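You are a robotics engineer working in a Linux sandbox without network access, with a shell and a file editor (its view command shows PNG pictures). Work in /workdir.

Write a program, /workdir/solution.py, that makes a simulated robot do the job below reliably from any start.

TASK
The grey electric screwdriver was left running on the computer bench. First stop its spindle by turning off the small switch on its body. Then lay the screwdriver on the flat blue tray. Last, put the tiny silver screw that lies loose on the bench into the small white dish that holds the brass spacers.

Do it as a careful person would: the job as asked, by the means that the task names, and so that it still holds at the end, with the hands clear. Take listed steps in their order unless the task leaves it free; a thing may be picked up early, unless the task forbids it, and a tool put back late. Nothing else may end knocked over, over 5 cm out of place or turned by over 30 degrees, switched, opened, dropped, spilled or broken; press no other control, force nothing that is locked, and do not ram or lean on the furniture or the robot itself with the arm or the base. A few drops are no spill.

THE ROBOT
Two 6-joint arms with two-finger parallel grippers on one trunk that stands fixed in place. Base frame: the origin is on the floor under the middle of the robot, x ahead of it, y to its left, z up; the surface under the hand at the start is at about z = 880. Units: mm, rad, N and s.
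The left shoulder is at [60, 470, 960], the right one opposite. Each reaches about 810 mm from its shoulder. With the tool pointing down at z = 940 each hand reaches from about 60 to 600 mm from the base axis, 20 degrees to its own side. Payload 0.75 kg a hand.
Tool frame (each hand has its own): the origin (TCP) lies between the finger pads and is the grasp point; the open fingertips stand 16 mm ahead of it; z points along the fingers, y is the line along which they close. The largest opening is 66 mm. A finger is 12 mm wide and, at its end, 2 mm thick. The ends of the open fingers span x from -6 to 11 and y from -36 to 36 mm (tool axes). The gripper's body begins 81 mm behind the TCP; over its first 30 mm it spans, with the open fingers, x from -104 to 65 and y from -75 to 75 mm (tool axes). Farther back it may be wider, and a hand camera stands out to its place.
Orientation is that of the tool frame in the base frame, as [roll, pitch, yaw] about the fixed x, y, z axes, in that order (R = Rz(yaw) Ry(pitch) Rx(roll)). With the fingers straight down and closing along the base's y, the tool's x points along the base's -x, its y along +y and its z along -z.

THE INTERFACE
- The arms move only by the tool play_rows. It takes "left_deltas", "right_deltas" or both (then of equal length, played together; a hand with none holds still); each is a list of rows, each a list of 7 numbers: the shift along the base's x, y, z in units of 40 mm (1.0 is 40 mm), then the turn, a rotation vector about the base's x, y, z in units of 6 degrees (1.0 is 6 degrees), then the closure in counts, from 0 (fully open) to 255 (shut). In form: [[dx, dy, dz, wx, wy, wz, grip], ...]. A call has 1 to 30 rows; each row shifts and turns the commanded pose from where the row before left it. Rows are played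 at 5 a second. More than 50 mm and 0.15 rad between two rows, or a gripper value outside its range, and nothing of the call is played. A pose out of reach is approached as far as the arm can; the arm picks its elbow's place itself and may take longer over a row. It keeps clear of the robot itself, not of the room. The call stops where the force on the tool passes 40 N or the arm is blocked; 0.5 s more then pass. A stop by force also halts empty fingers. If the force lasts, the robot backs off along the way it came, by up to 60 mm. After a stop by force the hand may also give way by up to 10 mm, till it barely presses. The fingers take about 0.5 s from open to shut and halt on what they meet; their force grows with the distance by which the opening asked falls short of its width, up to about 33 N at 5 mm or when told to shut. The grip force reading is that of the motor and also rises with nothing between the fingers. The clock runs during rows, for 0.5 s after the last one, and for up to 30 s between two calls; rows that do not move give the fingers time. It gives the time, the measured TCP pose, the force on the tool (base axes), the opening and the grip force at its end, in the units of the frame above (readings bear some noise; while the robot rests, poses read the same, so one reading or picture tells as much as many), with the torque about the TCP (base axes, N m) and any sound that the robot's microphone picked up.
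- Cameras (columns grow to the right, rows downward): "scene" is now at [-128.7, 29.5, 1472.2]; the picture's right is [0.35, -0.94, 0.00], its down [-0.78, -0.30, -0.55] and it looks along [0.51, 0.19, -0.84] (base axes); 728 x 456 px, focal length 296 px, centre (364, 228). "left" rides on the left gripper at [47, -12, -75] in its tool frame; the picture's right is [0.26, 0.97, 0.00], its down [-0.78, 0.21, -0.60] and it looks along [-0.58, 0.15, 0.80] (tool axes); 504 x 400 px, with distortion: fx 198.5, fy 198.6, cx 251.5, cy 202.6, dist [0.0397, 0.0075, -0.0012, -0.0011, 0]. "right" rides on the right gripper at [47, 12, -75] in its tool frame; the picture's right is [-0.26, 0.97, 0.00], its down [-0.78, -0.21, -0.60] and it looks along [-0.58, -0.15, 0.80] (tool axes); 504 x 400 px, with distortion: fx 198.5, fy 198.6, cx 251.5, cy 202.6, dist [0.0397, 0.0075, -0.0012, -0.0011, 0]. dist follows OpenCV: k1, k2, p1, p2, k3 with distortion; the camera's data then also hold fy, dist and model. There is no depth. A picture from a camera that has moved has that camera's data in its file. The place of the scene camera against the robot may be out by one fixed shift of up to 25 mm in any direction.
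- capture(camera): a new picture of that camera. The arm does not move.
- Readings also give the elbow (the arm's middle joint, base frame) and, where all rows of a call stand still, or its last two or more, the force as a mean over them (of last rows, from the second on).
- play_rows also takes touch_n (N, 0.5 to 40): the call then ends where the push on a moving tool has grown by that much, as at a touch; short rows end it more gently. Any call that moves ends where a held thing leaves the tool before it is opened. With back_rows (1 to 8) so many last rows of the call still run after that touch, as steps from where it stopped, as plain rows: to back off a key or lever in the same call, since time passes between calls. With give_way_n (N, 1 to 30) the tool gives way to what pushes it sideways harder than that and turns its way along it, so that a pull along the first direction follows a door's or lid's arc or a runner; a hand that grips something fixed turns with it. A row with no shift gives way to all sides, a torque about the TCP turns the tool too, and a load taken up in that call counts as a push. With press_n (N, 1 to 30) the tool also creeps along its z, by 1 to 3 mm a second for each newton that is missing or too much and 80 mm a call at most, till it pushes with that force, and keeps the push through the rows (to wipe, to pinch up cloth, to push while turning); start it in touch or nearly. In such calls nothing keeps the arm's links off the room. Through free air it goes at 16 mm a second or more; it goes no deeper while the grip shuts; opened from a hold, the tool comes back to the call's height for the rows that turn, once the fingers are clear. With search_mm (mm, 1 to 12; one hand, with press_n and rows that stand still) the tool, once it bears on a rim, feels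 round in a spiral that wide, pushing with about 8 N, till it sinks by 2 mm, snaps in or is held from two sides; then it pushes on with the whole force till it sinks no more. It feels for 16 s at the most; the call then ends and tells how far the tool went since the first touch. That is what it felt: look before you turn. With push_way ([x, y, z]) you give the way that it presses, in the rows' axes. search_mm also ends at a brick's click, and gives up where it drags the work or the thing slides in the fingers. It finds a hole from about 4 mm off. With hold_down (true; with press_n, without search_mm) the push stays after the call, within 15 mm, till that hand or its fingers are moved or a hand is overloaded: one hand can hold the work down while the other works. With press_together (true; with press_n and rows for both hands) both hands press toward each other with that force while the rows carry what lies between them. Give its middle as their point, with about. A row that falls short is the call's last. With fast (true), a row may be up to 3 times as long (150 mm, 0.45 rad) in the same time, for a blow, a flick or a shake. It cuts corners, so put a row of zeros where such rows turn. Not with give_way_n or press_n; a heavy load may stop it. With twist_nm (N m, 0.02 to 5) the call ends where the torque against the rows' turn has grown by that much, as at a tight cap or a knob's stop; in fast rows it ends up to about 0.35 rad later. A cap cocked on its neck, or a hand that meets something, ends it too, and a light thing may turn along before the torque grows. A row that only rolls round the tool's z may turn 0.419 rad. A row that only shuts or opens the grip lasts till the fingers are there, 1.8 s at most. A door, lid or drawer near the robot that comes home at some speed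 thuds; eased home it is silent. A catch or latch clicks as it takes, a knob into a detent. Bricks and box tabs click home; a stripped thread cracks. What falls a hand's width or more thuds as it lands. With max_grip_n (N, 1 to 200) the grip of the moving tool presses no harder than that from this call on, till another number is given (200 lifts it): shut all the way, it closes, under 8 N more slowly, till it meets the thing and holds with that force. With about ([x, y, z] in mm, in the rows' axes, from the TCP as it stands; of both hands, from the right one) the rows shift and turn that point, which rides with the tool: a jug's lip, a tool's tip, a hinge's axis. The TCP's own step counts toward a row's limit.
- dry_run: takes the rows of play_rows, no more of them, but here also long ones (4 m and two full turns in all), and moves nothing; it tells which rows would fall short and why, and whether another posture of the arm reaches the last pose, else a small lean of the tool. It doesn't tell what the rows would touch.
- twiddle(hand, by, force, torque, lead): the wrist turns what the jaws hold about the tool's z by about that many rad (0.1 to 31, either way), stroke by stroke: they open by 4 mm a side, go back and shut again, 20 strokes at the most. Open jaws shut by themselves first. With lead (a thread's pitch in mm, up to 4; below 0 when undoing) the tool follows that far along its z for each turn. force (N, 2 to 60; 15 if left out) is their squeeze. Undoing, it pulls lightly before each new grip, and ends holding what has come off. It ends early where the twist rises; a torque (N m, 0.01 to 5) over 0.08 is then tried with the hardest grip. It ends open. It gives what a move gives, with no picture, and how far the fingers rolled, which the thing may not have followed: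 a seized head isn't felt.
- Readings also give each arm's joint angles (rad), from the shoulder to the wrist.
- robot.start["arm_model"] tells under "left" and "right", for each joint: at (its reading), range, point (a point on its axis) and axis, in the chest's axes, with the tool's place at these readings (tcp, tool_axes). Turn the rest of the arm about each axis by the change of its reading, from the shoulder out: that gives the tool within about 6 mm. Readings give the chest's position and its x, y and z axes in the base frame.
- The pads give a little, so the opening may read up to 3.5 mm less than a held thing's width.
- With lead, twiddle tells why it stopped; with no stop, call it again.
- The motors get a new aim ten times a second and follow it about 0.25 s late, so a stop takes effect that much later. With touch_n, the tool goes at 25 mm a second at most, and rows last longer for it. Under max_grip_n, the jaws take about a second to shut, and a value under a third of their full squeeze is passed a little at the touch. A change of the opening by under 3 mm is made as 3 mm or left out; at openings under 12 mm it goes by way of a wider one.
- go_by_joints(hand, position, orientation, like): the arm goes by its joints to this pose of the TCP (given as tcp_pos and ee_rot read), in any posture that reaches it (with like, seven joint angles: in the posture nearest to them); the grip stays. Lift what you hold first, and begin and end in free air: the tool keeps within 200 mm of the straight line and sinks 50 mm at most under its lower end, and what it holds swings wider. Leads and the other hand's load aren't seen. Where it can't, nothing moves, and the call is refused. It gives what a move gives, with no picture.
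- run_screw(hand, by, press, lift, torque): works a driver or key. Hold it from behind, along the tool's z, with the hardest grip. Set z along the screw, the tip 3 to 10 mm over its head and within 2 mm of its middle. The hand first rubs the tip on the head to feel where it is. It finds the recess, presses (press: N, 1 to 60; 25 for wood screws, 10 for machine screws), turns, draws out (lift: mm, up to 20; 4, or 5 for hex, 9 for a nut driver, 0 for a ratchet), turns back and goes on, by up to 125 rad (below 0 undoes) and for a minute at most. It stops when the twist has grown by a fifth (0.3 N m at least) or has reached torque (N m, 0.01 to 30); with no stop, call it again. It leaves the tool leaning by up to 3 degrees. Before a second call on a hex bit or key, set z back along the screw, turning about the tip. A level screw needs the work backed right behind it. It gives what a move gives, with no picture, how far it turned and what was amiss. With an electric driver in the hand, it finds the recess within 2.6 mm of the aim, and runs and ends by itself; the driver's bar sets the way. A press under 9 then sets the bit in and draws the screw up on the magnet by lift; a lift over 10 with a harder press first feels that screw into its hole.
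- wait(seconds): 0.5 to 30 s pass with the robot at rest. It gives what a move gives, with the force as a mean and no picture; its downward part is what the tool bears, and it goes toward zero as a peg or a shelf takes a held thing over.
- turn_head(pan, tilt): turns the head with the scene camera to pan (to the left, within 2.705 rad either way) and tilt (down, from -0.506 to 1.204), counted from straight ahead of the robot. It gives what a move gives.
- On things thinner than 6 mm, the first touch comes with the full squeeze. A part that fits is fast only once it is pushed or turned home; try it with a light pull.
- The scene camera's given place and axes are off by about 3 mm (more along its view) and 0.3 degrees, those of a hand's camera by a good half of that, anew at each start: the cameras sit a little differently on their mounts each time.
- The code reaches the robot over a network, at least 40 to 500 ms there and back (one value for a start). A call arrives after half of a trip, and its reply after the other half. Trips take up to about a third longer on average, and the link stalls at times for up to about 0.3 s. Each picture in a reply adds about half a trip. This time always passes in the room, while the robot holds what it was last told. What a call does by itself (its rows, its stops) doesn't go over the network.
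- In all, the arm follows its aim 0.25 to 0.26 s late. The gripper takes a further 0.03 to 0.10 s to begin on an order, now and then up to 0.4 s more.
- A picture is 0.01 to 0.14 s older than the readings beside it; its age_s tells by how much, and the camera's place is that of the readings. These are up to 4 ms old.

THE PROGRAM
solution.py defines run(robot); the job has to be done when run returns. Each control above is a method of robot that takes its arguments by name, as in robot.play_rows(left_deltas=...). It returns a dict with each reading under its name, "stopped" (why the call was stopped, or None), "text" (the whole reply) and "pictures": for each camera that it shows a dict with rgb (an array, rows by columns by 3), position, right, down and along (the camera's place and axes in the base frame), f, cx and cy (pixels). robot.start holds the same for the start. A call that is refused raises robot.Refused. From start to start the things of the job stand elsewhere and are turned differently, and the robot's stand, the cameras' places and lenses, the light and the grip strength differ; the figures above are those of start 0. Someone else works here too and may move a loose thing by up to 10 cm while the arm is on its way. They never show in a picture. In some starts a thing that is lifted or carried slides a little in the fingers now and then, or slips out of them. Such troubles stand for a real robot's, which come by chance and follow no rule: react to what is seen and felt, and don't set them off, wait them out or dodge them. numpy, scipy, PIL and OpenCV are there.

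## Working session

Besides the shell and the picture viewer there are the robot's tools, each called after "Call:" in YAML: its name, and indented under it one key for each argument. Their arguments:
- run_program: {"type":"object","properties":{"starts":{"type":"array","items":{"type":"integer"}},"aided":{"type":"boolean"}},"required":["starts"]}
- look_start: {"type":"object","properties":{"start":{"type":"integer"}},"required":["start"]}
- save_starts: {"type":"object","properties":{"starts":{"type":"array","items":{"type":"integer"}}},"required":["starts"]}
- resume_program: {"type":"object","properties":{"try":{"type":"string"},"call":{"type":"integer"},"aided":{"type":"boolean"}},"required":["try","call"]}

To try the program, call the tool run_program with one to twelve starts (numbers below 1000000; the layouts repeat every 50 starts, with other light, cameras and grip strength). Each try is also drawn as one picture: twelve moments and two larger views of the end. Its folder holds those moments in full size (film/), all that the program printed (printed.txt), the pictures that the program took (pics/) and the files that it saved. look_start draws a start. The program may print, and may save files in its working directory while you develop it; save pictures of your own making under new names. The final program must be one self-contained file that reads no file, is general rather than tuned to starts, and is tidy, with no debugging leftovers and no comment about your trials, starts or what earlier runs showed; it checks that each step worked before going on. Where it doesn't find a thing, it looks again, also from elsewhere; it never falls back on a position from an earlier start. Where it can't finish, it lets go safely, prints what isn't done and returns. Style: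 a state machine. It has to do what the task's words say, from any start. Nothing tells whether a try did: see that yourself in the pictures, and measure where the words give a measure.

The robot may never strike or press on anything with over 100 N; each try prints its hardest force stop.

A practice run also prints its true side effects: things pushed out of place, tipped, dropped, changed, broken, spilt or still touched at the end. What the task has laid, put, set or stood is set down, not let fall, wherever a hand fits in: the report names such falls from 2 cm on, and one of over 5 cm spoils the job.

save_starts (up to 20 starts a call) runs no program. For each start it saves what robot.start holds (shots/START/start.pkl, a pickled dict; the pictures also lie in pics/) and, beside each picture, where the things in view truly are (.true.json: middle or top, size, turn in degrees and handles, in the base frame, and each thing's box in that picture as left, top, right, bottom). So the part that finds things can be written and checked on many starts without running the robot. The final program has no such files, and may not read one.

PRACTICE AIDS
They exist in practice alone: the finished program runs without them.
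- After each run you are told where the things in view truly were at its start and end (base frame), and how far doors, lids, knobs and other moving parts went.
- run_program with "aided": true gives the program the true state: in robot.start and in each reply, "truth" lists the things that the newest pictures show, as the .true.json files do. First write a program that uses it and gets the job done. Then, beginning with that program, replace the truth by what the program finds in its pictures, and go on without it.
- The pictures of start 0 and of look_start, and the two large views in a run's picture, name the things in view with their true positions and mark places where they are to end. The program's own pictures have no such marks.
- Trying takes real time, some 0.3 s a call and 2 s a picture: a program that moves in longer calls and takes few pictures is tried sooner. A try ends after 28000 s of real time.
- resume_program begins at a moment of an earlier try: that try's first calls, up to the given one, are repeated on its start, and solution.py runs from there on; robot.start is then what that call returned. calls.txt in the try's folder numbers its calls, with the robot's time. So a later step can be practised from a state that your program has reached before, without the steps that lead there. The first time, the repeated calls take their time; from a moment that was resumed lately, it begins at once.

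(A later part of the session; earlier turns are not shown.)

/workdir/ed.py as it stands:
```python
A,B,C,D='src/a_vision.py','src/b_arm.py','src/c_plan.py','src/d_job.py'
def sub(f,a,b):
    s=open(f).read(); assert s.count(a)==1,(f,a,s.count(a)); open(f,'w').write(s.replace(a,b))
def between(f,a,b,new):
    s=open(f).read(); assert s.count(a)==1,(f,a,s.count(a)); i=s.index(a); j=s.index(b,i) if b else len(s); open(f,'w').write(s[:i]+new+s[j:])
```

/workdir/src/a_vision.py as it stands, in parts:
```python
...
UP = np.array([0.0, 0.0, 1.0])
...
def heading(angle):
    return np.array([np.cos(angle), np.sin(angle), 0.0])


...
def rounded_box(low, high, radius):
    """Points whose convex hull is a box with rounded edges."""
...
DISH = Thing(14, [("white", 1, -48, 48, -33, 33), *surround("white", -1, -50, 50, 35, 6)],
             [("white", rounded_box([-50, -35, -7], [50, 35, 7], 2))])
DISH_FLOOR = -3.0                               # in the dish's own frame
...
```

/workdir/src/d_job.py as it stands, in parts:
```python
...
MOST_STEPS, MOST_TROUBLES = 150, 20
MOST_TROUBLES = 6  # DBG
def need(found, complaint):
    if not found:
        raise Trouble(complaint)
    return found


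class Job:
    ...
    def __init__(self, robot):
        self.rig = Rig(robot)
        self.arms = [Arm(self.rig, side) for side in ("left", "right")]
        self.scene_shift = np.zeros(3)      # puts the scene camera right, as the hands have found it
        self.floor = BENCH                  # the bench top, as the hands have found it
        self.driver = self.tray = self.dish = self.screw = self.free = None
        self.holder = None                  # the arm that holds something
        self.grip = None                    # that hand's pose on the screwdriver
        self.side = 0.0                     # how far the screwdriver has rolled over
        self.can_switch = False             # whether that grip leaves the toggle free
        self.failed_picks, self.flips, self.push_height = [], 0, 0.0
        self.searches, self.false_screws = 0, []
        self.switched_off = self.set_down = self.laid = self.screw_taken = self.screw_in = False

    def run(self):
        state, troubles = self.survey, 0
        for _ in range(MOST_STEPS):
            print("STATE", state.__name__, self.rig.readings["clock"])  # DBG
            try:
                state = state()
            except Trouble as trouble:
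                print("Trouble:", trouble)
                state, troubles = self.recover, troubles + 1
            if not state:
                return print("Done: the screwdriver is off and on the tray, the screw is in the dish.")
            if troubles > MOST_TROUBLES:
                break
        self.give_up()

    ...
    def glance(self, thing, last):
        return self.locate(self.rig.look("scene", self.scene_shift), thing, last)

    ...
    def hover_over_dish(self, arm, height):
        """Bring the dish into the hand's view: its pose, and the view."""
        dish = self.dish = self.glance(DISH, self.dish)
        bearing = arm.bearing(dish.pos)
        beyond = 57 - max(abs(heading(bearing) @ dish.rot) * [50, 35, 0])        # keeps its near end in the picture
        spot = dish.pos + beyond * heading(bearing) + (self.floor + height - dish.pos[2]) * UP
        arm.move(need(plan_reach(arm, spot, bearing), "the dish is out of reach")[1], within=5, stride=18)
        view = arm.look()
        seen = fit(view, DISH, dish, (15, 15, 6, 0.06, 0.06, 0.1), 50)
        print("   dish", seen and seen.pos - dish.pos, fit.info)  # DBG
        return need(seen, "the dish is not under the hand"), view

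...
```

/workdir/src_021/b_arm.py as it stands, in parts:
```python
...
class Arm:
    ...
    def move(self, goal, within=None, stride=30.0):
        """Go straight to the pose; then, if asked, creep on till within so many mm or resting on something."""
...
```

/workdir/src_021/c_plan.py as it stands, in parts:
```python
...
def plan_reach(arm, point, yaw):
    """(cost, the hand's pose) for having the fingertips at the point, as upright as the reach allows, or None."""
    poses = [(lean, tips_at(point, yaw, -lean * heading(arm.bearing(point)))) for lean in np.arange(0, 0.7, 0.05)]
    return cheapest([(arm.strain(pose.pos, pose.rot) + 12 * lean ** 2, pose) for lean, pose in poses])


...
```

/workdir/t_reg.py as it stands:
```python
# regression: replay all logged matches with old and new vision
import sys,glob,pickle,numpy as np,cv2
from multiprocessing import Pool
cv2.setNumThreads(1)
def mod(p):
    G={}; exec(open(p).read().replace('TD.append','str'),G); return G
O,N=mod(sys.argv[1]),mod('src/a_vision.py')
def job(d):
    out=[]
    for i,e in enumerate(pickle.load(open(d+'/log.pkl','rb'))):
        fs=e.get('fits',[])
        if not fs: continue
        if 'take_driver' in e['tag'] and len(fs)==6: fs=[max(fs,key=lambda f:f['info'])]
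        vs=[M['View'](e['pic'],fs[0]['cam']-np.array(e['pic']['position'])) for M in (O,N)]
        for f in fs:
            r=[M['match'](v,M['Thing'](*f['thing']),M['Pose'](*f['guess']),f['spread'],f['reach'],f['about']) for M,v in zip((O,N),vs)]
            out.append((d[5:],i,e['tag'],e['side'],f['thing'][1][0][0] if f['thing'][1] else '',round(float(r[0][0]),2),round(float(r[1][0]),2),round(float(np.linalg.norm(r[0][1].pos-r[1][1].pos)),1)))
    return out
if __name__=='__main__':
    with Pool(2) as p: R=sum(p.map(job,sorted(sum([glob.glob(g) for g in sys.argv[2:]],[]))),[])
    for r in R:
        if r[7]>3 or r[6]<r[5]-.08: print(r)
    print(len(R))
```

```bash
cd /workdir && python3 - <<'E'
from ed import *
sub(A,'rounded_box([-50, -35, -7], [50, 35, 7], 2)','rounded_box([-50, -35, -21], [50, 35, 21], 7) / [1, 1, 3]')
sub(D,'''        state, troubles = self.survey, 0
''','''        state = self.survey
''')
sub(D,'''                state, troubles = self.recover, troubles + 1
''','''                state, self.troubles = self.recover, self.troubles + 1
''')
sub(D,'''            if troubles > MOST_TROUBLES:''','''            if self.troubles > MOST_TROUBLES:''')
sub(D,'''        self.searches, self.false_screws = 0, []
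''','''        self.troubles, self.searches, self.false_screws = 0, 0, []
''')
sub(D,'''        """Bring the dish into the hand's view: its pose, and the view."""
        dish = self.dish = self.glance(DISH, self.dish)
        bearing = arm.bearing(dish.pos)
        beyond = 57 - max(abs(heading(bearing) @ dish.rot) * [50, 35, 0])        # keeps its near end in the picture
        spot = dish.pos + beyond * heading(bearing) + (self.floor + height - dish.pos[2]) * UP
        arm.move(need(plan_reach(arm, spot, bearing), "the dish is out of reach")[1], within=5, stride=18)
''','''        """Bring the dish into the hand's view, from another angle after each trouble: its pose, and the view."""
        dish = self.dish = self.glance(DISH, self.dish)
        yaw = arm.bearing(dish.pos) + (0.0, 0.35, -0.35)[self.troubles % 3]
        beyond = 57 - max(abs(heading(yaw) @ dish.rot) * [50, 35, 0])       # keeps its near end in the picture
        spot = dish.pos + beyond * heading(yaw) + (self.floor + height - dish.pos[2]) * UP
        arm.move(need(plan_reach(arm, spot, yaw), "the dish is out of reach")[1], within=5, stride=18)
''')
E
sh build.sh && python3 -c "import solution" && python3 t_reg.py src_021/a_vision.py 'runs/021*' | tail -8; grep -n "pos" runs/021_start17/moves.txt | sed -n '/^[0-9]*:13[0-9] /p' | cut -c1-170; sed -n 134,142p runs/021_start17/calls.txt | cut -c1-250
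```

```text
('021_start22', 29, 'hover_over_dish/place_screw', 'left', 'white', 0.62, 0.81, 8.0)
('021_start22', 32, 'hover_over_dish/place_screw', 'left', 'white', 0.57, 0.82, 27.7)
('021_start22', 34, 'hover_over_dish/place_screw', 'left', 'white', 0.6, 0.83, 28.5)
('021_start26', 20, 'look_at_held/lay_driver', 'right', 'blue', 0.95, 0.96, 7.2)
441
110:130 set_jaws/take_driver r cmd [0. 0. 0.] rows 1 pos [289.3  86.2 930.8] F [-2 -6  0] open 40.0
111:131 move/take_driver r cmd [  3.    4.4 -14.9] rows 2 pos [290.7  91.2 918.8] F [0 0 4] open 40.0
112:132 move/take_driver r cmd [ 1.6 -0.6 -2.9] rows 1 pos [291.   91.6 917. ] F [ -4 -10   2] open 40.0
113:133 move/take_driver r cmd [ 1.3 -1.  -1.1] rows 1 pos [293.   91.1 916.4] F [0 0 4] open 40.0
114:134 move/take_driver r cmd [  1.8   4.5 -13.3] rows 2 pos [293.6  93.  904. ] F [ -6 -14   6] open 40.0
115:135 move/take_driver r cmd [ 1.2  2.6 -0.9] rows 1 pos [294.8  95.9 904.1] F [-11 -24   2] open 40.0
116:136 set_jaws/take_driver r cmd [0. 0. 0.] rows 1 pos [293.7  97.2 903.8] F [ -8 -20   2] open 25.3
117:137 move/lift r cmd [ 0.  0. 40.] rows 3 pos [295.1  95.7 925.6] F [ -7 -16  -7] open 25.3
118:138 move/lift r cmd [-1.4  1.5 18.2] rows 1 pos [296.3  97.5 944.7] F [ -5 -14  -6] open 11.8
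119:139 set_jaws/recover l cmd [0. 0. 0.] rows 1 pos [ 282.8  419.4 1166.8] F [-2  1 -3] open 54.4
134 181.0 s play_rows
135 182.1 s play_rows
136 183.7 s play_rows
137 185.2 s play_rows
138 186.3 s play_rows
139 187.7 s play_rows
140 189.0 s play_rows
141 190.3 s play_rows
142 191.8 s play_rows
```

Call:
run_program:
  starts: [22,27,28,29,30,31,32,34,35,36,37,38]

```text
start 22: the program ran to its end; ended at 240 s after 233 calls; force stops 0; side effects: none; picture: runs/022_start22/film.png
truly, at the start (base frame, mm): electric screwdriver switch middle [444.0, 268.0, 912.0], turned to 28.0 degrees (shut -28.0, open 28.0); electric screwdriver middle [448.0, 206.0, 893.0], turned -83.0 degrees; repair tray middle [416.0, -102.0, 887.0], turned -81.0 degrees; hex screw middle [354.0, 297.0, 884.0], turned -133.0 degrees; parts dish middle [315.0, 192.0, 887.0], turned 176.0 degrees; laptop service hatch middle [390.0, -392.0, 912.0], turned to -0.0 degrees (shut 0.0, open 110.0); brass board spacer middle [284.0, 200.0, 887.0], turned -108.0 degrees; brass board spacer middle [322.0, 204.0, 887.0], turned -154.0 degrees; laptop base middle [398.0, -430.0, 895.0], turned -90.0 degrees; brass board spacer middle [304.0, 177.0, 887.0], turned -131.0 degrees; brass board spacer middle [344.0, 184.0, 887.0], turned -177.0 degrees; patch cable middle [330.0, 430.0, 883.0]; network plug middle [477.0, 370.0, 886.0], turned -90.0 degrees; crimping press lever middle [621.0, 180.0, 1087.0], turned to -0.0 degrees (shut 0.0, open 50.0); cable lug middle [550.0, 320.0, 887.0], turned 90.0 degrees; network plug middle [477.0, 490.0, 886.0], turned -90.0 degrees
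truly, at the end (base frame, mm): electric screwdriver switch middle [401.0, -41.0, 916.0], turned to -28.0 degrees (shut -28.0, open 28.0); electric screwdriver middle [415.0, -102.0, 897.0], turned -80.0 degrees; repair tray middle [415.0, -103.0, 887.0], turned -81.0 degrees; hex screw middle [297.0, 212.0, 888.0], turned -112.0 degrees; parts dish middle [312.0, 199.0, 887.0], turned 176.0 degrees; patch cable middle [330.0, 430.0, 883.0]; laptop service hatch middle [390.0, -392.0, 912.0], turned to -0.0 degrees (shut 0.0, open 110.0); laptop base middle [398.0, -430.0, 895.0], turned -90.0 degrees; network plug middle [477.0, 370.0, 886.0], turned -90.0 degrees; brass board spacer middle [319.0, 210.0, 887.0], turned -154.0 degrees; brass board spacer middle [281.0, 206.0, 887.0], turned -108.0 degrees; network plug middle [477.0, 490.0, 886.0], turned -90.0 degrees; brass board spacer middle [300.0, 183.0, 887.0], turned -131.0 degrees; brass board spacer middle [340.0, 190.0, 887.0], turned -177.0 degrees; hard disk middle [300.0, 730.0, 965.0], turned -90.0 degrees; hard disk middle [375.0, 730.0, 965.0], turned -90.0 degrees
truly, parts that move: electric screwdriver switch turns from -28 (shut) to 28 (open) degrees: 28 at the start, -28 to 28 on the way, -28 at the end; laptop service hatch turns from 0 (shut) to 110 (open) degrees: -0 at the start, -0 to -0 on the way, -0 at the end; crimping press lever turns from 0 (shut) to 50 (open) degrees: -0 at the start, -0 to -0 on the way, -0 at the end; cable tester power switch turns from -28 (shut) to 28 (open) degrees: -28 at the start, -28 to -28 on the way, -28 at the end
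Done: the screwdriver is off and on the tray, the screw is in the dish.
calls 233 pics 35 clock 239.6

start 27: the program ran to its end; ended at 171 s after 189 calls; force stops 0; side effects: none; picture: runs/022_start27/film.png
truly, at the start (base frame, mm): electric screwdriver middle [492.0, 200.0, 893.0], turned 90.0 degrees; repair tray middle [348.0, -11.0, 887.0], turned 93.0 degrees; hex screw middle [431.0, 334.0, 884.0], turned -55.0 degrees; parts dish middle [293.0, 244.0, 887.0], turned 32.0 degrees; brass board spacer middle [293.0, 262.0, 887.0], turned 85.0 degrees; brass board spacer middle [323.0, 255.0, 887.0], turned 108.0 degrees; patch cable middle [380.0, 480.0, 883.0]; brass board spacer middle [294.0, 230.0, 887.0], turned 62.0 degrees; laptop service hatch middle [440.0, -342.0, 912.0], turned to -0.0 degrees (shut 0.0, open 110.0); laptop base middle [448.0, -380.0, 895.0], turned -90.0 degrees; network plug middle [527.0, 420.0, 886.0], turned -90.0 degrees; network plug middle [527.0, 540.0, 886.0], turned -90.0 degrees; cable lug middle [600.0, 370.0, 887.0], turned 90.0 degrees; crimping press lever middle [671.0, 230.0, 1087.0], turned to -0.0 degrees (shut 0.0, open 50.0); audio lead middle [368.0, -764.0, 883.0]; cable tester power switch middle [684.0, 437.0, 923.0], turned to -28.0 degrees (shut -28.0, open 28.0)
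truly, at the end (base frame, mm): electric screwdriver switch middle [324.0, -65.0, 916.0], turned to -28.0 degrees (shut -28.0, open 28.0); electric screwdriver middle [333.0, -3.0, 897.0], turned 78.0 degrees; repair tray middle [348.0, -11.0, 887.0], turned 93.0 degrees; hex screw middle [271.0, 215.0, 888.0], turned -111.0 degrees; parts dish middle [290.0, 243.0, 887.0], turned 32.0 degrees; patch cable middle [380.0, 480.0, 883.0]; brass board spacer middle [290.0, 263.0, 887.0], turned 85.0 degrees; brass board spacer middle [319.0, 255.0, 887.0], turned 108.0 degrees; laptop service hatch middle [440.0, -342.0, 912.0], turned to -0.0 degrees (shut 0.0, open 110.0); brass board spacer middle [262.0, 234.0, 887.0], turned 39.0 degrees; brass board spacer middle [291.0, 230.0, 887.0], turned 62.0 degrees; laptop base middle [448.0, -380.0, 895.0], turned -90.0 degrees; network plug middle [527.0, 420.0, 886.0], turned -90.0 degrees; network plug middle [527.0, 540.0, 886.0], turned -90.0 degrees; cable lug middle [600.0, 370.0, 887.0], turned 90.0 degrees; hard disk middle [350.0, 780.0, 965.0], turned -90.0 degrees
truly, parts that move: laptop service hatch turns from 0 (shut) to 110 (open) degrees: -0 at the start, -0 to -0 on the way, -0 at the end; crimping press lever turns from 0 (shut) to 50 (open) degrees: -0 at the start, -0 to -0 on the way, -0 at the end; cable tester power switch turns from -28 (shut) to 28 (open) degrees: -28 at the start, -28 to -28 on the way, -28 at the end; electric screwdriver switch turns from -28 (shut) to 28 (open) degrees: 28 at the start, -28 to 28 on the way, -28 at the end; air duster switch turns from -28 (shut) to 28 (open) degrees: -28 at the start, -28 to -28 on the way, -28 at the end
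Done: the screwdriver is off and on the tray, the screw is in the dish.
calls 189 pics 29 clock 170.9

start 28: the program ran to its end; ended at 153 s after 160 calls; force stops 0; side effects: none; picture: runs/022_start28/film.png
truly, at the start (base frame, mm): electric screwdriver switch middle [465.0, 329.0, 912.0], turned to 28.0 degrees (shut -28.0, open 28.0); electric screwdriver middle [445.0, 270.0, 893.0], turned -106.0 degrees; repair tray middle [355.0, -5.0, 887.0], turned 175.0 degrees; hex screw middle [322.0, 341.0, 884.0], turned 15.0 degrees; parts dish middle [265.0, 187.0, 887.0], turned 115.0 degrees; laptop service hatch middle [390.0, -342.0, 912.0], turned to -0.0 degrees (shut 0.0, open 110.0); laptop base middle [398.0, -380.0, 895.0], turned -90.0 degrees; patch cable middle [330.0, 480.0, 883.0]; brass board spacer middle [258.0, 218.0, 887.0], turned -169.0 degrees; network plug middle [477.0, 420.0, 886.0], turned -90.0 degrees; brass board spacer middle [247.0, 190.0, 887.0], turned 168.0 degrees; brass board spacer middle [279.0, 187.0, 887.0], turned 145.0 degrees; brass board spacer middle [271.0, 158.0, 887.0], turned 122.0 degrees; crimping press lever middle [621.0, 230.0, 1087.0], turned to -0.0 degrees (shut 0.0, open 50.0); network plug middle [477.0, 540.0, 886.0], turned -90.0 degrees; audio lead middle [318.0, -764.0, 883.0]
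truly, at the end (base frame, mm): electric screwdriver middle [349.0, 14.0, 897.0], turned 9.0 degrees; repair tray middle [355.0, -5.0, 887.0], turned 175.0 degrees; hex screw middle [274.0, 198.0, 888.0], turned 60.0 degrees; parts dish middle [265.0, 187.0, 887.0], turned 115.0 degrees; laptop service hatch middle [390.0, -342.0, 912.0], turned to -0.0 degrees (shut 0.0, open 110.0); patch cable middle [330.0, 480.0, 883.0]; laptop base middle [398.0, -380.0, 895.0], turned -90.0 degrees; network plug middle [477.0, 420.0, 886.0], turned -90.0 degrees; brass board spacer middle [258.0, 218.0, 887.0], turned -169.0 degrees; network plug middle [477.0, 540.0, 886.0], turned -90.0 degrees; brass board spacer middle [247.0, 190.0, 887.0], turned 168.0 degrees; brass board spacer middle [280.0, 186.0, 887.0], turned 145.0 degrees; brass board spacer middle [271.0, 158.0, 887.0], turned 122.0 degrees; cable lug middle [550.0, 370.0, 887.0], turned 90.0 degrees; crimping press lever middle [621.0, 230.0, 1087.0], turned to -0.0 degrees (shut 0.0, open 50.0); hard disk middle [300.0, 780.0, 965.0], turned -90.0 degrees
truly, parts that move: electric screwdriver switch turns from -28 (shut) to 28 (open) degrees: 28 at the start, -28 to 28 on the way, -28 at the end; laptop service hatch turns from 0 (shut) to 110 (open) degrees: -0 at the start, -0 to -0 on the way, -0 at the end; crimping press lever turns from 0 (shut) to 50 (open) degrees: -0 at the start, -0 to -0 on the way, -0 at the end; cable tester power switch turns from -28 (shut) to 28 (open) degrees: -28 at the start, -28 to -28 on the way, -28 at the end
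Done: the screwdriver is off and on the tray, the screw is in the dish.
calls 160 pics 29 clock 152.4

start 29: the program ran to its end; ended at 302 s after 254 calls; force stops 0; side effects: none; picture: runs/022_start29/film.png
truly, at the start (base frame, mm): electric screwdriver switch middle [508.0, 297.0, 912.0], turned to 28.0 degrees (shut -28.0, open 28.0); electric screwdriver middle [498.0, 236.0, 893.0], turned -96.0 degrees; repair tray middle [504.0, -80.0, 887.0], turned -176.0 degrees; hex screw middle [437.0, 326.0, 884.0], turned 137.0 degrees; parts dish middle [346.0, 176.0, 887.0], turned 116.0 degrees; laptop service hatch middle [440.0, -342.0, 912.0], turned to -0.0 degrees (shut 0.0, open 110.0); brass board spacer middle [338.0, 207.0, 887.0], turned -168.0 degrees; laptop base middle [448.0, -380.0, 895.0], turned -90.0 degrees; brass board spacer middle [328.0, 178.0, 887.0], turned 169.0 degrees; brass board spacer middle [360.0, 176.0, 887.0], turned 146.0 degrees; brass board spacer middle [353.0, 147.0, 887.0], turned 123.0 degrees; patch cable middle [380.0, 480.0, 883.0]; network plug middle [527.0, 420.0, 886.0], turned -90.0 degrees; audio lead middle [368.0, -764.0, 883.0]; crimping press lever middle [671.0, 230.0, 1087.0], turned to -0.0 degrees (shut 0.0, open 50.0); cable lug middle [600.0, 370.0, 887.0], turned 90.0 degrees
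truly, at the end (base frame, mm): electric screwdriver middle [501.0, -91.0, 897.0], turned 19.0 degrees; repair tray middle [504.0, -80.0, 887.0], turned -176.0 degrees; hex screw middle [343.0, 157.0, 886.0], turned -171.0 degrees; parts dish middle [346.0, 176.0, 887.0], turned 116.0 degrees; laptop service hatch middle [440.0, -342.0, 912.0], turned to -0.0 degrees (shut 0.0, open 110.0); patch cable middle [380.0, 480.0, 883.0]; laptop base middle [448.0, -380.0, 895.0], turned -90.0 degrees; brass board spacer middle [338.0, 206.0, 887.0], turned -168.0 degrees; brass board spacer middle [328.0, 178.0, 887.0], turned 169.0 degrees; network plug middle [527.0, 420.0, 886.0], turned -90.0 degrees; brass board spacer middle [361.0, 176.0, 887.0], turned 146.0 degrees; network plug middle [527.0, 540.0, 886.0], turned -90.0 degrees; brass board spacer middle [353.0, 147.0, 887.0], turned 123.0 degrees; hard disk middle [350.0, 780.0, 965.0], turned -90.0 degrees; cable lug middle [600.0, 370.0, 887.0], turned 90.0 degrees; hard disk middle [425.0, 780.0, 965.0], turned -90.0 degrees
truly, parts that move: electric screwdriver switch turns from -28 (shut) to 28 (open) degrees: 28 at the start, -28 to 28 on the way, -28 at the end; laptop service hatch turns from 0 (shut) to 110 (open) degrees: -0 at the start, -0 to -0 on the way, -0 at the end; crimping press lever turns from 0 (shut) to 50 (open) degrees: -0 at the start, -0 to -0 on the way, -0 at the end; cable tester power switch turns from -28 (shut) to 28 (open) degrees: -28 at the start, -28 to -28 on the way, -28 at the end; disk copier power switch turns from -28 (shut) to 28 (open) degrees: -28 at the start, -28 to -28 on the way, -28 at the end
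Trouble: the left arm stopped: stopped in row 6 (left hand): the held thing left the tool; the commanded pose 
Done: the screwdriver is off and on the tray, the screw is in the dish.
calls 254 pics 43 clock 301.5

start 30: the program ran to its end; ended at 230 s after 233 calls; force stops 0; side effects: none; picture: runs/022_start30/film.png
truly, at the start (base frame, mm): electric screwdriver switch middle [371.0, 177.0, 912.0], turned to 28.0 degrees (shut -28.0, open 28.0); electric screwdriver middle [380.0, 238.0, 893.0], turned 84.0 degrees; repair tray middle [371.0, -91.0, 887.0], turned -26.0 degrees; hex screw middle [335.0, 298.0, 884.0], turned 155.0 degrees; parts dish middle [267.0, 273.0, 887.0], turned -84.0 degrees; laptop service hatch middle [390.0, -392.0, 912.0], turned to -0.0 degrees (shut 0.0, open 110.0); laptop base middle [398.0, -430.0, 895.0], turned -90.0 degrees; brass board spacer middle [270.0, 303.0, 887.0], turned -77.0 degrees; brass board spacer middle [253.0, 278.0, 887.0], turned -54.0 degrees; brass board spacer middle [283.0, 264.0, 887.0], turned -31.0 degrees; brass board spacer middle [264.0, 242.0, 887.0], turned -8.0 degrees; patch cable middle [330.0, 430.0, 883.0]; network plug middle [477.0, 370.0, 886.0], turned -90.0 degrees; crimping press lever middle [621.0, 180.0, 1087.0], turned to -0.0 degrees (shut 0.0, open 50.0); network plug middle [477.0, 490.0, 886.0], turned -90.0 degrees; cable lug middle [550.0, 320.0, 887.0], turned 90.0 degrees
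truly, at the end (base frame, mm): electric screwdriver switch middle [306.0, -44.0, 916.0], turned to -28.0 degrees (shut -28.0, open 28.0); electric screwdriver middle [367.0, -53.0, 897.0], turned -12.0 degrees; repair tray middle [371.0, -86.0, 887.0], turned -26.0 degrees; hex screw middle [283.0, 277.0, 888.0], turned 43.0 degrees; parts dish middle [267.0, 271.0, 887.0], turned -84.0 degrees; laptop service hatch middle [390.0, -392.0, 912.0], turned to -0.0 degrees (shut 0.0, open 110.0); patch cable middle [330.0, 430.0, 883.0]; laptop base middle [398.0, -430.0, 895.0], turned -90.0 degrees; brass board spacer middle [270.0, 301.0, 887.0], turned -77.0 degrees; brass board spacer middle [254.0, 277.0, 887.0], turned -54.0 degrees; brass board spacer middle [283.0, 263.0, 887.0], turned -31.0 degrees; brass board spacer middle [264.0, 240.0, 887.0], turned -8.0 degrees; network plug middle [477.0, 370.0, 886.0], turned -90.0 degrees; network plug middle [477.0, 490.0, 886.0], turned -90.0 degrees; hard disk middle [300.0, 730.0, 965.0], turned -90.0 degrees; hard disk middle [375.0, 730.0, 965.0], turned -90.0 degrees
truly, parts that move: electric screwdriver switch turns from -28 (shut) to 28 (open) degrees: 28 at the start, -28 to 28 on the way, -28 at the end; laptop service hatch turns from 0 (shut) to 110 (open) degrees: -0 at the start, -0 to -0 on the way, -0 at the end; crimping press lever turns from 0 (shut) to 50 (open) degrees: -0 at the start, -0 to -0 on the way, -0 at the end; air duster switch turns from -28 (shut) to 28 (open) degrees: -28 at the start, -28 to -28 on the way, -28 at the end; cable tester power switch turns from -28 (shut) to 28 (open) degrees: -28 at the start, -28 to -28 on the way, -28 at the end
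Trouble: the screwdriver has moved
Done: the screwdriver is off and on the tray, the screw is in the dish.
calls 233 pics 39 clock 229.3

start 31: the program ran to its end; ended at 148 s after 159 calls; force stops 0; side effects: none; picture: runs/022_start31/film.png
truly, at the start (base frame, mm): electric screwdriver middle [457.0, 277.0, 893.0], turned 91.0 degrees; repair tray middle [328.0, -34.0, 887.0], turned -154.0 degrees; hex screw middle [282.0, 292.0, 884.0], turned 136.0 degrees; parts dish middle [319.0, 198.0, 887.0], turned 69.0 degrees; patch cable middle [330.0, 480.0, 883.0]; network plug middle [477.0, 420.0, 886.0], turned -90.0 degrees; laptop service hatch middle [390.0, -342.0, 912.0], turned to -0.0 degrees (shut 0.0, open 110.0); laptop base middle [398.0, -380.0, 895.0], turned -90.0 degrees; network plug middle [477.0, 540.0, 886.0], turned -90.0 degrees; brass board spacer middle [336.0, 225.0, 887.0], turned 145.0 degrees; cable lug middle [550.0, 370.0, 887.0], turned 90.0 degrees; brass board spacer middle [308.0, 213.0, 887.0], turned 122.0 degrees; hard disk middle [300.0, 780.0, 965.0], turned -90.0 degrees; hard disk middle [375.0, 780.0, 965.0], turned -90.0 degrees; brass board spacer middle [329.0, 187.0, 887.0], turned 99.0 degrees; cable tester power switch middle [634.0, 437.0, 923.0], turned to -28.0 degrees (shut -28.0, open 28.0)
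truly, at the end (base frame, mm): electric screwdriver switch middle [274.0, -54.0, 916.0], turned to -28.0 degrees (shut -28.0, open 28.0); electric screwdriver middle [319.0, -11.0, 897.0], turned 41.0 degrees; repair tray middle [323.0, -27.0, 887.0], turned -154.0 degrees; hex screw middle [307.0, 195.0, 888.0], turned 31.0 degrees; parts dish middle [318.0, 202.0, 887.0], turned 69.0 degrees; laptop service hatch middle [390.0, -342.0, 912.0], turned to -0.0 degrees (shut 0.0, open 110.0); laptop base middle [398.0, -380.0, 895.0], turned -90.0 degrees; patch cable middle [330.0, 480.0, 883.0]; network plug middle [477.0, 420.0, 886.0], turned -90.0 degrees; brass board spacer middle [335.0, 229.0, 887.0], turned 145.0 degrees; brass board spacer middle [307.0, 217.0, 887.0], turned 122.0 degrees; brass board spacer middle [327.0, 191.0, 887.0], turned 99.0 degrees; network plug middle [477.0, 540.0, 886.0], turned -90.0 degrees; brass board spacer middle [301.0, 177.0, 887.0], turned 76.0 degrees; cable lug middle [550.0, 370.0, 887.0], turned 90.0 degrees; crimping press lever middle [621.0, 230.0, 1087.0], turned to -0.0 degrees (shut 0.0, open 50.0)
truly, parts that move: laptop service hatch turns from 0 (shut) to 110 (open) degrees: -0 at the start, -0 to -0 on the way, -0 at the end; cable tester power switch turns from -28 (shut) to 28 (open) degrees: -28 at the start, -28 to -28 on the way, -28 at the end; crimping press lever turns from 0 (shut) to 50 (open) degrees: -0 at the start, -0 to -0 on the way, -0 at the end; electric screwdriver switch turns from -28 (shut) to 28 (open) degrees: 28 at the start, -28 to 28 on the way, -28 at the end; air duster switch turns from -28 (shut) to 28 (open) degrees: -28 at the start, -28 to -28 on the way, -28 at the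 end
Done: the screwdriver is off and on the tray, the screw is in the dish.
calls 159 pics 28 clock 147.4

start 32: the program ran to its end; ended at 221 s after 179 calls; force stops 0; side effects: none; picture: runs/022_start32/film.png
truly, at the start (base frame, mm): electric screwdriver switch middle [471.0, 244.0, 912.0], turned to 28.0 degrees (shut -28.0, open 28.0); electric screwdriver middle [468.0, 182.0, 893.0], turned -89.0 degrees; repair tray middle [357.0, -66.0, 887.0], turned -168.0 degrees; hex screw middle [254.0, 235.0, 884.0], turned -142.0 degrees; parts dish middle [340.0, 144.0, 887.0], turned 160.0 degrees; laptop service hatch middle [390.0, -392.0, 912.0], turned to -0.0 degrees (shut 0.0, open 110.0); laptop base middle [398.0, -430.0, 895.0], turned -90.0 degrees; patch cable middle [330.0, 430.0, 883.0]; brass board spacer middle [313.0, 161.0, 887.0], turned -124.0 degrees; brass board spacer middle [351.0, 154.0, 887.0], turned -170.0 degrees; brass board spacer middle [325.0, 133.0, 887.0], turned -147.0 degrees; brass board spacer middle [365.0, 128.0, 887.0], turned 167.0 degrees; network plug middle [477.0, 370.0, 886.0], turned -90.0 degrees; crimping press lever middle [621.0, 180.0, 1087.0], turned to -0.0 degrees (shut 0.0, open 50.0); network plug middle [477.0, 490.0, 886.0], turned -90.0 degrees; cable lug middle [550.0, 320.0, 887.0], turned 90.0 degrees
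truly, at the end (base frame, mm): electric screwdriver switch middle [404.0, -45.0, 916.0], turned to -28.0 degrees (shut -28.0, open 28.0); electric screwdriver middle [341.0, -46.0, 897.0], turned 177.0 degrees; repair tray middle [357.0, -66.0, 887.0], turned -168.0 degrees; hex screw middle [329.0, 164.0, 888.0], turned -132.0 degrees; parts dish middle [339.0, 148.0, 887.0], turned 160.0 degrees; laptop service hatch middle [390.0, -392.0, 912.0], turned to -0.0 degrees (shut 0.0, open 110.0); laptop base middle [398.0, -430.0, 895.0], turned -90.0 degrees; patch cable middle [330.0, 430.0, 883.0]; network plug middle [477.0, 370.0, 886.0], turned -90.0 degrees; network plug middle [477.0, 490.0, 886.0], turned -90.0 degrees; hard disk middle [300.0, 730.0, 965.0], turned -90.0 degrees; brass board spacer middle [312.0, 165.0, 887.0], turned -124.0 degrees; brass board spacer middle [349.0, 158.0, 887.0], turned -170.0 degrees; hard disk middle [375.0, 730.0, 965.0], turned -90.0 degrees; brass board spacer middle [324.0, 137.0, 887.0], turned -147.0 degrees; cable lug middle [550.0, 320.0, 887.0], turned 90.0 degrees
truly, parts that move: electric screwdriver switch turns from -28 (shut) to 28 (open) degrees: 28 at the start, -28 to 28 on the way, -28 at the end; laptop service hatch turns from 0 (shut) to 110 (open) degrees: -0 at the start, -0 to -0 on the way, -0 at the end; crimping press lever turns from 0 (shut) to 50 (open) degrees: -0 at the start, -0 to -0 on the way, -0 at the end; cable tester power switch turns from -28 (shut) to 28 (open) degrees: -28 at the start, -28 to -28 on the way, -28 at the end
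Done: the screwdriver is off and on the tray, the screw is in the dish.
calls 179 pics 28 clock 220.6

start 34: the program ran to its end; ended at 223 s after 193 calls; force stops 0; side effects: none; picture: runs/022_start34/film.png
truly, at the start (base frame, mm): electric screwdriver switch middle [449.0, 123.0, 912.0], turned to 28.0 degrees (shut -28.0, open 28.0); electric screwdriver middle [387.0, 123.0, 893.0], turned -177.0 degrees; repair tray middle [384.0, -48.0, 887.0], turned -180.0 degrees; hex screw middle [361.0, 226.0, 884.0], turned -88.0 degrees; parts dish middle [253.0, 254.0, 887.0], turned -127.0 degrees; patch cable middle [330.0, 430.0, 883.0]; network plug middle [477.0, 370.0, 886.0], turned -90.0 degrees; network plug middle [477.0, 490.0, 886.0], turned -90.0 degrees; cable lug middle [550.0, 320.0, 887.0], turned 90.0 degrees; brass board spacer middle [259.0, 237.0, 887.0], turned -74.0 degrees; crimping press lever middle [621.0, 180.0, 1087.0], turned to -0.0 degrees (shut 0.0, open 50.0); cable tester power switch middle [634.0, 387.0, 923.0], turned to -28.0 degrees (shut -28.0, open 28.0); cable tester middle [668.0, 430.0, 904.0], turned -90.0 degrees; air duster switch middle [664.0, -105.0, 1055.0], turned to -28.0 degrees (shut -28.0, open 28.0); hard disk middle [375.0, 730.0, 965.0], turned -90.0 degrees; hard disk middle [300.0, 730.0, 965.0], turned -90.0 degrees
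truly, at the end (base frame, mm): electric screwdriver middle [375.0, -17.0, 897.0], turned 179.0 degrees; repair tray middle [384.0, -47.0, 887.0], turned -180.0 degrees; hex screw middle [262.0, 262.0, 888.0], turned -164.0 degrees; parts dish middle [249.0, 255.0, 887.0], turned -127.0 degrees; laptop service hatch middle [390.0, -392.0, 912.0], turned to -0.0 degrees (shut 0.0, open 110.0); patch cable middle [330.0, 430.0, 883.0]; laptop base middle [398.0, -430.0, 895.0], turned -90.0 degrees; brass board spacer middle [273.0, 274.0, 887.0], turned -120.0 degrees; brass board spacer middle [244.0, 268.0, 887.0], turned -97.0 degrees; brass board spacer middle [256.0, 237.0, 887.0], turned -74.0 degrees; brass board spacer middle [226.0, 234.0, 887.0], turned -51.0 degrees; network plug middle [477.0, 370.0, 886.0], turned -90.0 degrees; network plug middle [477.0, 490.0, 886.0], turned -90.0 degrees; hard disk middle [300.0, 730.0, 965.0], turned -90.0 degrees; hard disk middle [375.0, 730.0, 965.0], turned -90.0 degrees; cable lug middle [550.0, 320.0, 887.0], turned 90.0 degrees
truly, parts that move: electric screwdriver switch turns from -28 (shut) to 28 (open) degrees: 28 at the start, -28 to 28 on the way, -28 at the end; crimping press lever turns from 0 (shut) to 50 (open) degrees: -0 at the start, -0 to -0 on the way, -0 at the end; cable tester power switch turns from -28 (shut) to 28 (open) degrees: -28 at the start, -28 to -28 on the way, -28 at the end; air duster switch turns from -28 (shut) to 28 (open) degrees: -28 at the start, -28 to -28 on the way, -28 at the end; laptop service hatch turns from 0 (shut) to 110 (open) degrees: -0 at the start, -0 to -0 on the way, -0 at the end
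Trouble: the left arm stopped: stopped in row 1 (left hand): the held thing left the tool; the commanded pose 
Done: the screwdriver is off and on the tray, the screw is in the dish.
calls 193 pics 33 clock 222.6

start 35: the program ran to its end; ended at 258 s after 266 calls; force stops 0; side effects: none; picture: runs/022_start35/film.png
truly, at the start (base frame, mm): electric screwdriver middle [410.0, 275.0, 893.0], turned 96.0 degrees; repair tray middle [372.0, -59.0, 887.0], turned 178.0 degrees; hex screw middle [305.0, 274.0, 884.0], turned -95.0 degrees; parts dish middle [325.0, 174.0, 887.0], turned -106.0 degrees; laptop service hatch middle [390.0, -342.0, 912.0], turned to -0.0 degrees (shut 0.0, open 110.0); laptop base middle [398.0, -380.0, 895.0], turned -90.0 degrees; brass board spacer middle [339.0, 200.0, 887.0], turned -99.0 degrees; patch cable middle [330.0, 480.0, 883.0]; brass board spacer middle [314.0, 184.0, 887.0], turned -76.0 degrees; brass board spacer middle [337.0, 160.0, 887.0], turned -53.0 degrees; brass board spacer middle [311.0, 146.0, 887.0], turned -30.0 degrees; network plug middle [477.0, 420.0, 886.0], turned -90.0 degrees; audio lead middle [318.0, -764.0, 883.0]; crimping press lever middle [621.0, 230.0, 1087.0], turned to -0.0 degrees (shut 0.0, open 50.0); cable lug middle [550.0, 370.0, 887.0], turned 90.0 degrees; network plug middle [477.0, 540.0, 886.0], turned -90.0 degrees
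truly, at the end (base frame, mm): electric screwdriver middle [358.0, -38.0, 897.0], turned 12.0 degrees; repair tray middle [368.0, -52.0, 887.0], turned 177.0 degrees; hex screw middle [302.0, 170.0, 888.0], turned -147.0 degrees; parts dish middle [312.0, 178.0, 887.0], turned -99.0 degrees; laptop service hatch middle [390.0, -342.0, 912.0], turned to -0.0 degrees (shut 0.0, open 110.0); laptop base middle [398.0, -380.0, 895.0], turned -90.0 degrees; patch cable middle [330.0, 480.0, 883.0]; network plug middle [477.0, 420.0, 886.0], turned -90.0 degrees; brass board spacer middle [328.0, 206.0, 887.0], turned -93.0 degrees; network plug middle [477.0, 540.0, 886.0], turned -90.0 degrees; brass board spacer middle [304.0, 188.0, 887.0], turned -70.0 degrees; brass board spacer middle [328.0, 166.0, 887.0], turned -47.0 degrees; cable lug middle [550.0, 370.0, 887.0], turned 90.0 degrees; brass board spacer middle [302.0, 150.0, 887.0], turned -24.0 degrees; crimping press lever middle [621.0, 230.0, 1087.0], turned to -0.0 degrees (shut 0.0, open 50.0); hard disk middle [300.0, 780.0, 965.0], turned -90.0 degrees
truly, parts that move: laptop service hatch turns from 0 (shut) to 110 (open) degrees: -0 at the start, -0 to -0 on the way, -0 at the end; crimping press lever turns from 0 (shut) to 50 (open) degrees: -0 at the start, -0 to -0 on the way, -0 at the end; electric screwdriver switch turns from -28 (shut) to 28 (open) degrees: 28 at the start, -28 to 28 on the way, -28 at the end; cable tester power switch turns from -28 (shut) to 28 (open) degrees: -28 at the start, -28 to -28 on the way, -28 at the end
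Trouble: the screwdriver has moved
Trouble: the left arm stopped: stopped in row 1 (left hand): the held thing left the tool; the commanded pose 
Trouble: the screwdriver is not where it was
Trouble: the screwdriver is not where it was
Done: the screwdriver is off and on the tray, the screw is in the dish.
calls 266 pics 44 clock 258.4

start 36: the program ran to its end; ended at 320 s after 263 calls; force stops 0; side effects: none; picture: runs/022_start36/film.png
truly, at the start (base frame, mm): electric screwdriver switch middle [437.0, 120.0, 912.0], turned to 28.0 degrees (shut -28.0, open 28.0); electric screwdriver middle [440.0, 182.0, 893.0], turned 90.0 degrees; repair tray middle [437.0, -115.0, 887.0], turned -12.0 degrees; hex screw middle [372.0, 200.0, 884.0], turned -154.0 degrees; parts dish middle [289.0, 166.0, 887.0], turned 29.0 degrees; brass board spacer middle [291.0, 184.0, 887.0], turned 82.0 degrees; brass board spacer middle [319.0, 175.0, 887.0], turned 105.0 degrees; laptop service hatch middle [390.0, -392.0, 912.0], turned to -0.0 degrees (shut 0.0, open 110.0); brass board spacer middle [289.0, 152.0, 887.0], turned 59.0 degrees; patch cable middle [330.0, 430.0, 883.0]; laptop base middle [398.0, -430.0, 895.0], turned -90.0 degrees; network plug middle [477.0, 370.0, 886.0], turned -90.0 degrees; crimping press lever middle [621.0, 180.0, 1087.0], turned to -0.0 degrees (shut 0.0, open 50.0); cable lug middle [550.0, 320.0, 887.0], turned 90.0 degrees; network plug middle [477.0, 490.0, 886.0], turned -90.0 degrees; cable tester power switch middle [634.0, 387.0, 923.0], turned to -28.0 degrees (shut -28.0, open 28.0)
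truly, at the end (base frame, mm): electric screwdriver switch middle [387.0, -75.0, 900.0], turned to -28.0 degrees (shut -28.0, open 28.0); electric screwdriver middle [444.0, -107.0, 897.0], turned -12.0 degrees; repair tray middle [437.0, -107.0, 887.0], turned -12.0 degrees; hex screw middle [269.0, 176.0, 888.0], turned 175.0 degrees; parts dish middle [275.0, 173.0, 887.0], turned 32.0 degrees; laptop service hatch middle [390.0, -392.0, 912.0], turned to -0.0 degrees (shut 0.0, open 110.0); laptop base middle [398.0, -430.0, 895.0], turned -90.0 degrees; patch cable middle [330.0, 430.0, 883.0]; network plug middle [477.0, 370.0, 886.0], turned -90.0 degrees; network plug middle [477.0, 490.0, 886.0], turned -90.0 degrees; brass board spacer middle [282.0, 191.0, 887.0], turned 84.0 degrees; brass board spacer middle [308.0, 183.0, 887.0], turned 108.0 degrees; brass board spacer middle [250.0, 160.0, 887.0], turned 38.0 degrees; hard disk middle [300.0, 730.0, 965.0], turned -90.0 degrees; brass board spacer middle [283.0, 157.0, 887.0], turned 62.0 degrees; hard disk middle [375.0, 730.0, 965.0], turned -90.0 degrees
truly, parts that move: electric screwdriver switch turns from -28 (shut) to 28 (open) degrees: 28 at the start, -28 to 28 on the way, -28 at the end; laptop service hatch turns from 0 (shut) to 110 (open) degrees: -0 at the start, -0 to -0 on the way, -0 at the end; crimping press lever turns from 0 (shut) to 50 (open) degrees: -0 at the start, -0 to -0 on the way, -0 at the end; cable tester power switch turns from -28 (shut) to 28 (open) degrees: -28 at the start, -28 to -28 on the way, -28 at the end; air duster switch turns from -28 (shut) to 28 (open) degrees: -28 at the start, -28 to -28 on the way, -28 at the end
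Trouble: the left arm stopped: stopped in row 5 (left hand): the held thing left the tool; the commanded pose 
Trouble: the screwdriver is not where it was
Done: the screwdriver is off and on the tray, the screw is in the dish.
calls 263 pics 46 clock 319.7

start 37: the program ran to its end; ended at 375 s after 288 calls; force stops 0; side effects: none; picture: runs/022_start37/film.png
truly, at the start (base frame, mm): electric screwdriver middle [451.0, 174.0, 893.0], turned 92.0 degrees; repair tray middle [446.0, -180.0, 887.0], turned 17.0 degrees; hex screw middle [292.0, 255.0, 884.0], turned -33.0 degrees; parts dish middle [323.0, 84.0, 887.0], turned 21.0 degrees; patch cable middle [380.0, 380.0, 883.0]; laptop service hatch middle [440.0, -442.0, 912.0], turned to -0.0 degrees (shut 0.0, open 110.0); brass board spacer middle [327.0, 102.0, 887.0], turned 73.0 degrees; brass board spacer middle [354.0, 89.0, 887.0], turned 96.0 degrees; laptop base middle [448.0, -480.0, 895.0], turned -90.0 degrees; brass board spacer middle [294.0, 80.0, 887.0], turned 28.0 degrees; brass board spacer middle [321.0, 70.0, 887.0], turned 51.0 degrees; network plug middle [527.0, 320.0, 886.0], turned -90.0 degrees; network plug middle [527.0, 440.0, 886.0], turned -90.0 degrees; cable lug middle [600.0, 270.0, 887.0], turned 90.0 degrees; crimping press lever middle [671.0, 130.0, 1087.0], turned to -0.0 degrees (shut 0.0, open 50.0); cable tester power switch middle [684.0, 337.0, 923.0], turned to -28.0 degrees (shut -28.0, open 28.0)
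truly, at the end (base frame, mm): electric screwdriver switch middle [488.0, -151.0, 916.0], turned to -28.0 degrees (shut -28.0, open 28.0); electric screwdriver middle [426.0, -159.0, 897.0], turned -176.0 degrees; repair tray middle [446.0, -180.0, 887.0], turned 17.0 degrees; hex screw middle [307.0, 102.0, 888.0], turned -144.0 degrees; parts dish middle [323.0, 91.0, 887.0], turned 20.0 degrees; patch cable middle [380.0, 380.0, 883.0]; laptop service hatch middle [440.0, -442.0, 912.0], turned to -0.0 degrees (shut 0.0, open 110.0); laptop base middle [448.0, -480.0, 895.0], turned -90.0 degrees; hard disk middle [350.0, 680.0, 965.0], turned -90.0 degrees; hard disk middle [425.0, 680.0, 965.0], turned -90.0 degrees; network plug middle [527.0, 440.0, 886.0], turned -90.0 degrees; network plug middle [527.0, 320.0, 886.0], turned -90.0 degrees; disk rack middle [388.0, 680.0, 911.0], turned -90.0 degrees; brass board spacer middle [327.0, 109.0, 887.0], turned 73.0 degrees; brass board spacer middle [353.0, 95.0, 887.0], turned 96.0 degrees; brass board spacer middle [293.0, 87.0, 887.0], turned 27.0 degrees
truly, parts that move: laptop service hatch turns from 0 (shut) to 110 (open) degrees: -0 at the start, -0 to -0 on the way, -0 at the end; crimping press lever turns from 0 (shut) to 50 (open) degrees: -0 at the start, -0 to -0 on the way, -0 at the end; cable tester power switch turns from -28 (shut) to 28 (open) degrees: -28 at the start, -28 to -28 on the way, -28 at the end; electric screwdriver switch turns from -28 (shut) to 28 (open) degrees: 28 at the start, -28 to 28 on the way, -28 at the end; air duster switch turns from -28 (shut) to 28 (open) degrees: -28 at the start, -28 to -28 on the way, -28 at the end
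Trouble: the screw has moved
Done: the screwdriver is off and on the tray, the screw is in the dish.
calls 288 pics 40 clock 373.8

start 38: the program ran to its end; ended at 271 s after 269 calls; force stops 0; side effects: none; picture: runs/022_start38/film.png
truly, at the start (base frame, mm): electric screwdriver middle [440.0, 182.0, 893.0], turned 90.0 degrees; repair tray middle [390.0, -106.0, 887.0], turned 24.0 degrees; hex screw middle [307.0, 317.0, 884.0], turned -142.0 degrees; parts dish middle [342.0, 153.0, 887.0], turned -59.0 degrees; patch cable middle [330.0, 430.0, 883.0]; laptop service hatch middle [390.0, -392.0, 912.0], turned to -0.0 degrees (shut 0.0, open 110.0); brass board spacer middle [333.0, 181.0, 887.0], turned -52.0 degrees; laptop base middle [398.0, -430.0, 895.0], turned -90.0 degrees; brass board spacer middle [328.0, 152.0, 887.0], turned -29.0 degrees; network plug middle [477.0, 370.0, 886.0], turned -90.0 degrees; brass board spacer middle [360.0, 152.0, 887.0], turned -6.0 degrees; brass board spacer middle [353.0, 123.0, 887.0], turned 17.0 degrees; network plug middle [477.0, 490.0, 886.0], turned -90.0 degrees; cable lug middle [550.0, 320.0, 887.0], turned 90.0 degrees; crimping press lever middle [621.0, 180.0, 1087.0], turned to -0.0 degrees (shut 0.0, open 50.0); cable tester power switch middle [634.0, 387.0, 923.0], turned to -28.0 degrees (shut -28.0, open 28.0)
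truly, at the end (base frame, mm): electric screwdriver switch middle [344.0, -148.0, 916.0], turned to -28.0 degrees (shut -28.0, open 28.0); electric screwdriver middle [391.0, -106.0, 897.0], turned 39.0 degrees; repair tray middle [390.0, -106.0, 887.0], turned 24.0 degrees; hex screw middle [342.0, 175.0, 888.0], turned -176.0 degrees; parts dish middle [338.0, 155.0, 887.0], turned -59.0 degrees; laptop service hatch middle [390.0, -392.0, 912.0], turned to -0.0 degrees (shut 0.0, open 110.0); patch cable middle [330.0, 430.0, 883.0]; laptop base middle [398.0, -430.0, 895.0], turned -90.0 degrees; network plug middle [477.0, 370.0, 886.0], turned -90.0 degrees; network plug middle [477.0, 490.0, 886.0], turned -90.0 degrees; brass board spacer middle [329.0, 184.0, 887.0], turned -52.0 degrees; hard disk middle [300.0, 730.0, 965.0], turned -90.0 degrees; hard disk middle [375.0, 730.0, 965.0], turned -90.0 degrees; brass board spacer middle [324.0, 154.0, 887.0], turned -29.0 degrees; brass board spacer middle [357.0, 155.0, 887.0], turned -6.0 degrees; cable lug middle [550.0, 320.0, 887.0], turned 90.0 degrees
truly, parts that move: laptop service hatch turns from 0 (shut) to 110 (open) degrees: -0 at the start, -0 to -0 on the way, -0 at the end; crimping press lever turns from 0 (shut) to 50 (open) degrees: -0 at the start, -0 to -0 on the way, -0 at the end; cable tester power switch turns from -28 (shut) to 28 (open) degrees: -28 at the start, -28 to -28 on the way, -28 at the end; electric screwdriver switch turns from -28 (shut) to 28 (open) degrees: 28 at the start, -28 to 28 on the way, -28 at the end; air duster switch turns from -28 (shut) to 28 (open) degrees: -28 at the start, -28 to -28 on the way, -28 at the end
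Trouble: the left arm stopped: stopped in row 1 (left hand): the held thing left the tool; the commanded pose 
Done: the screwdriver is off and on the tray, the screw is in the dish.
calls 269 pics 40 clock 270.3
```

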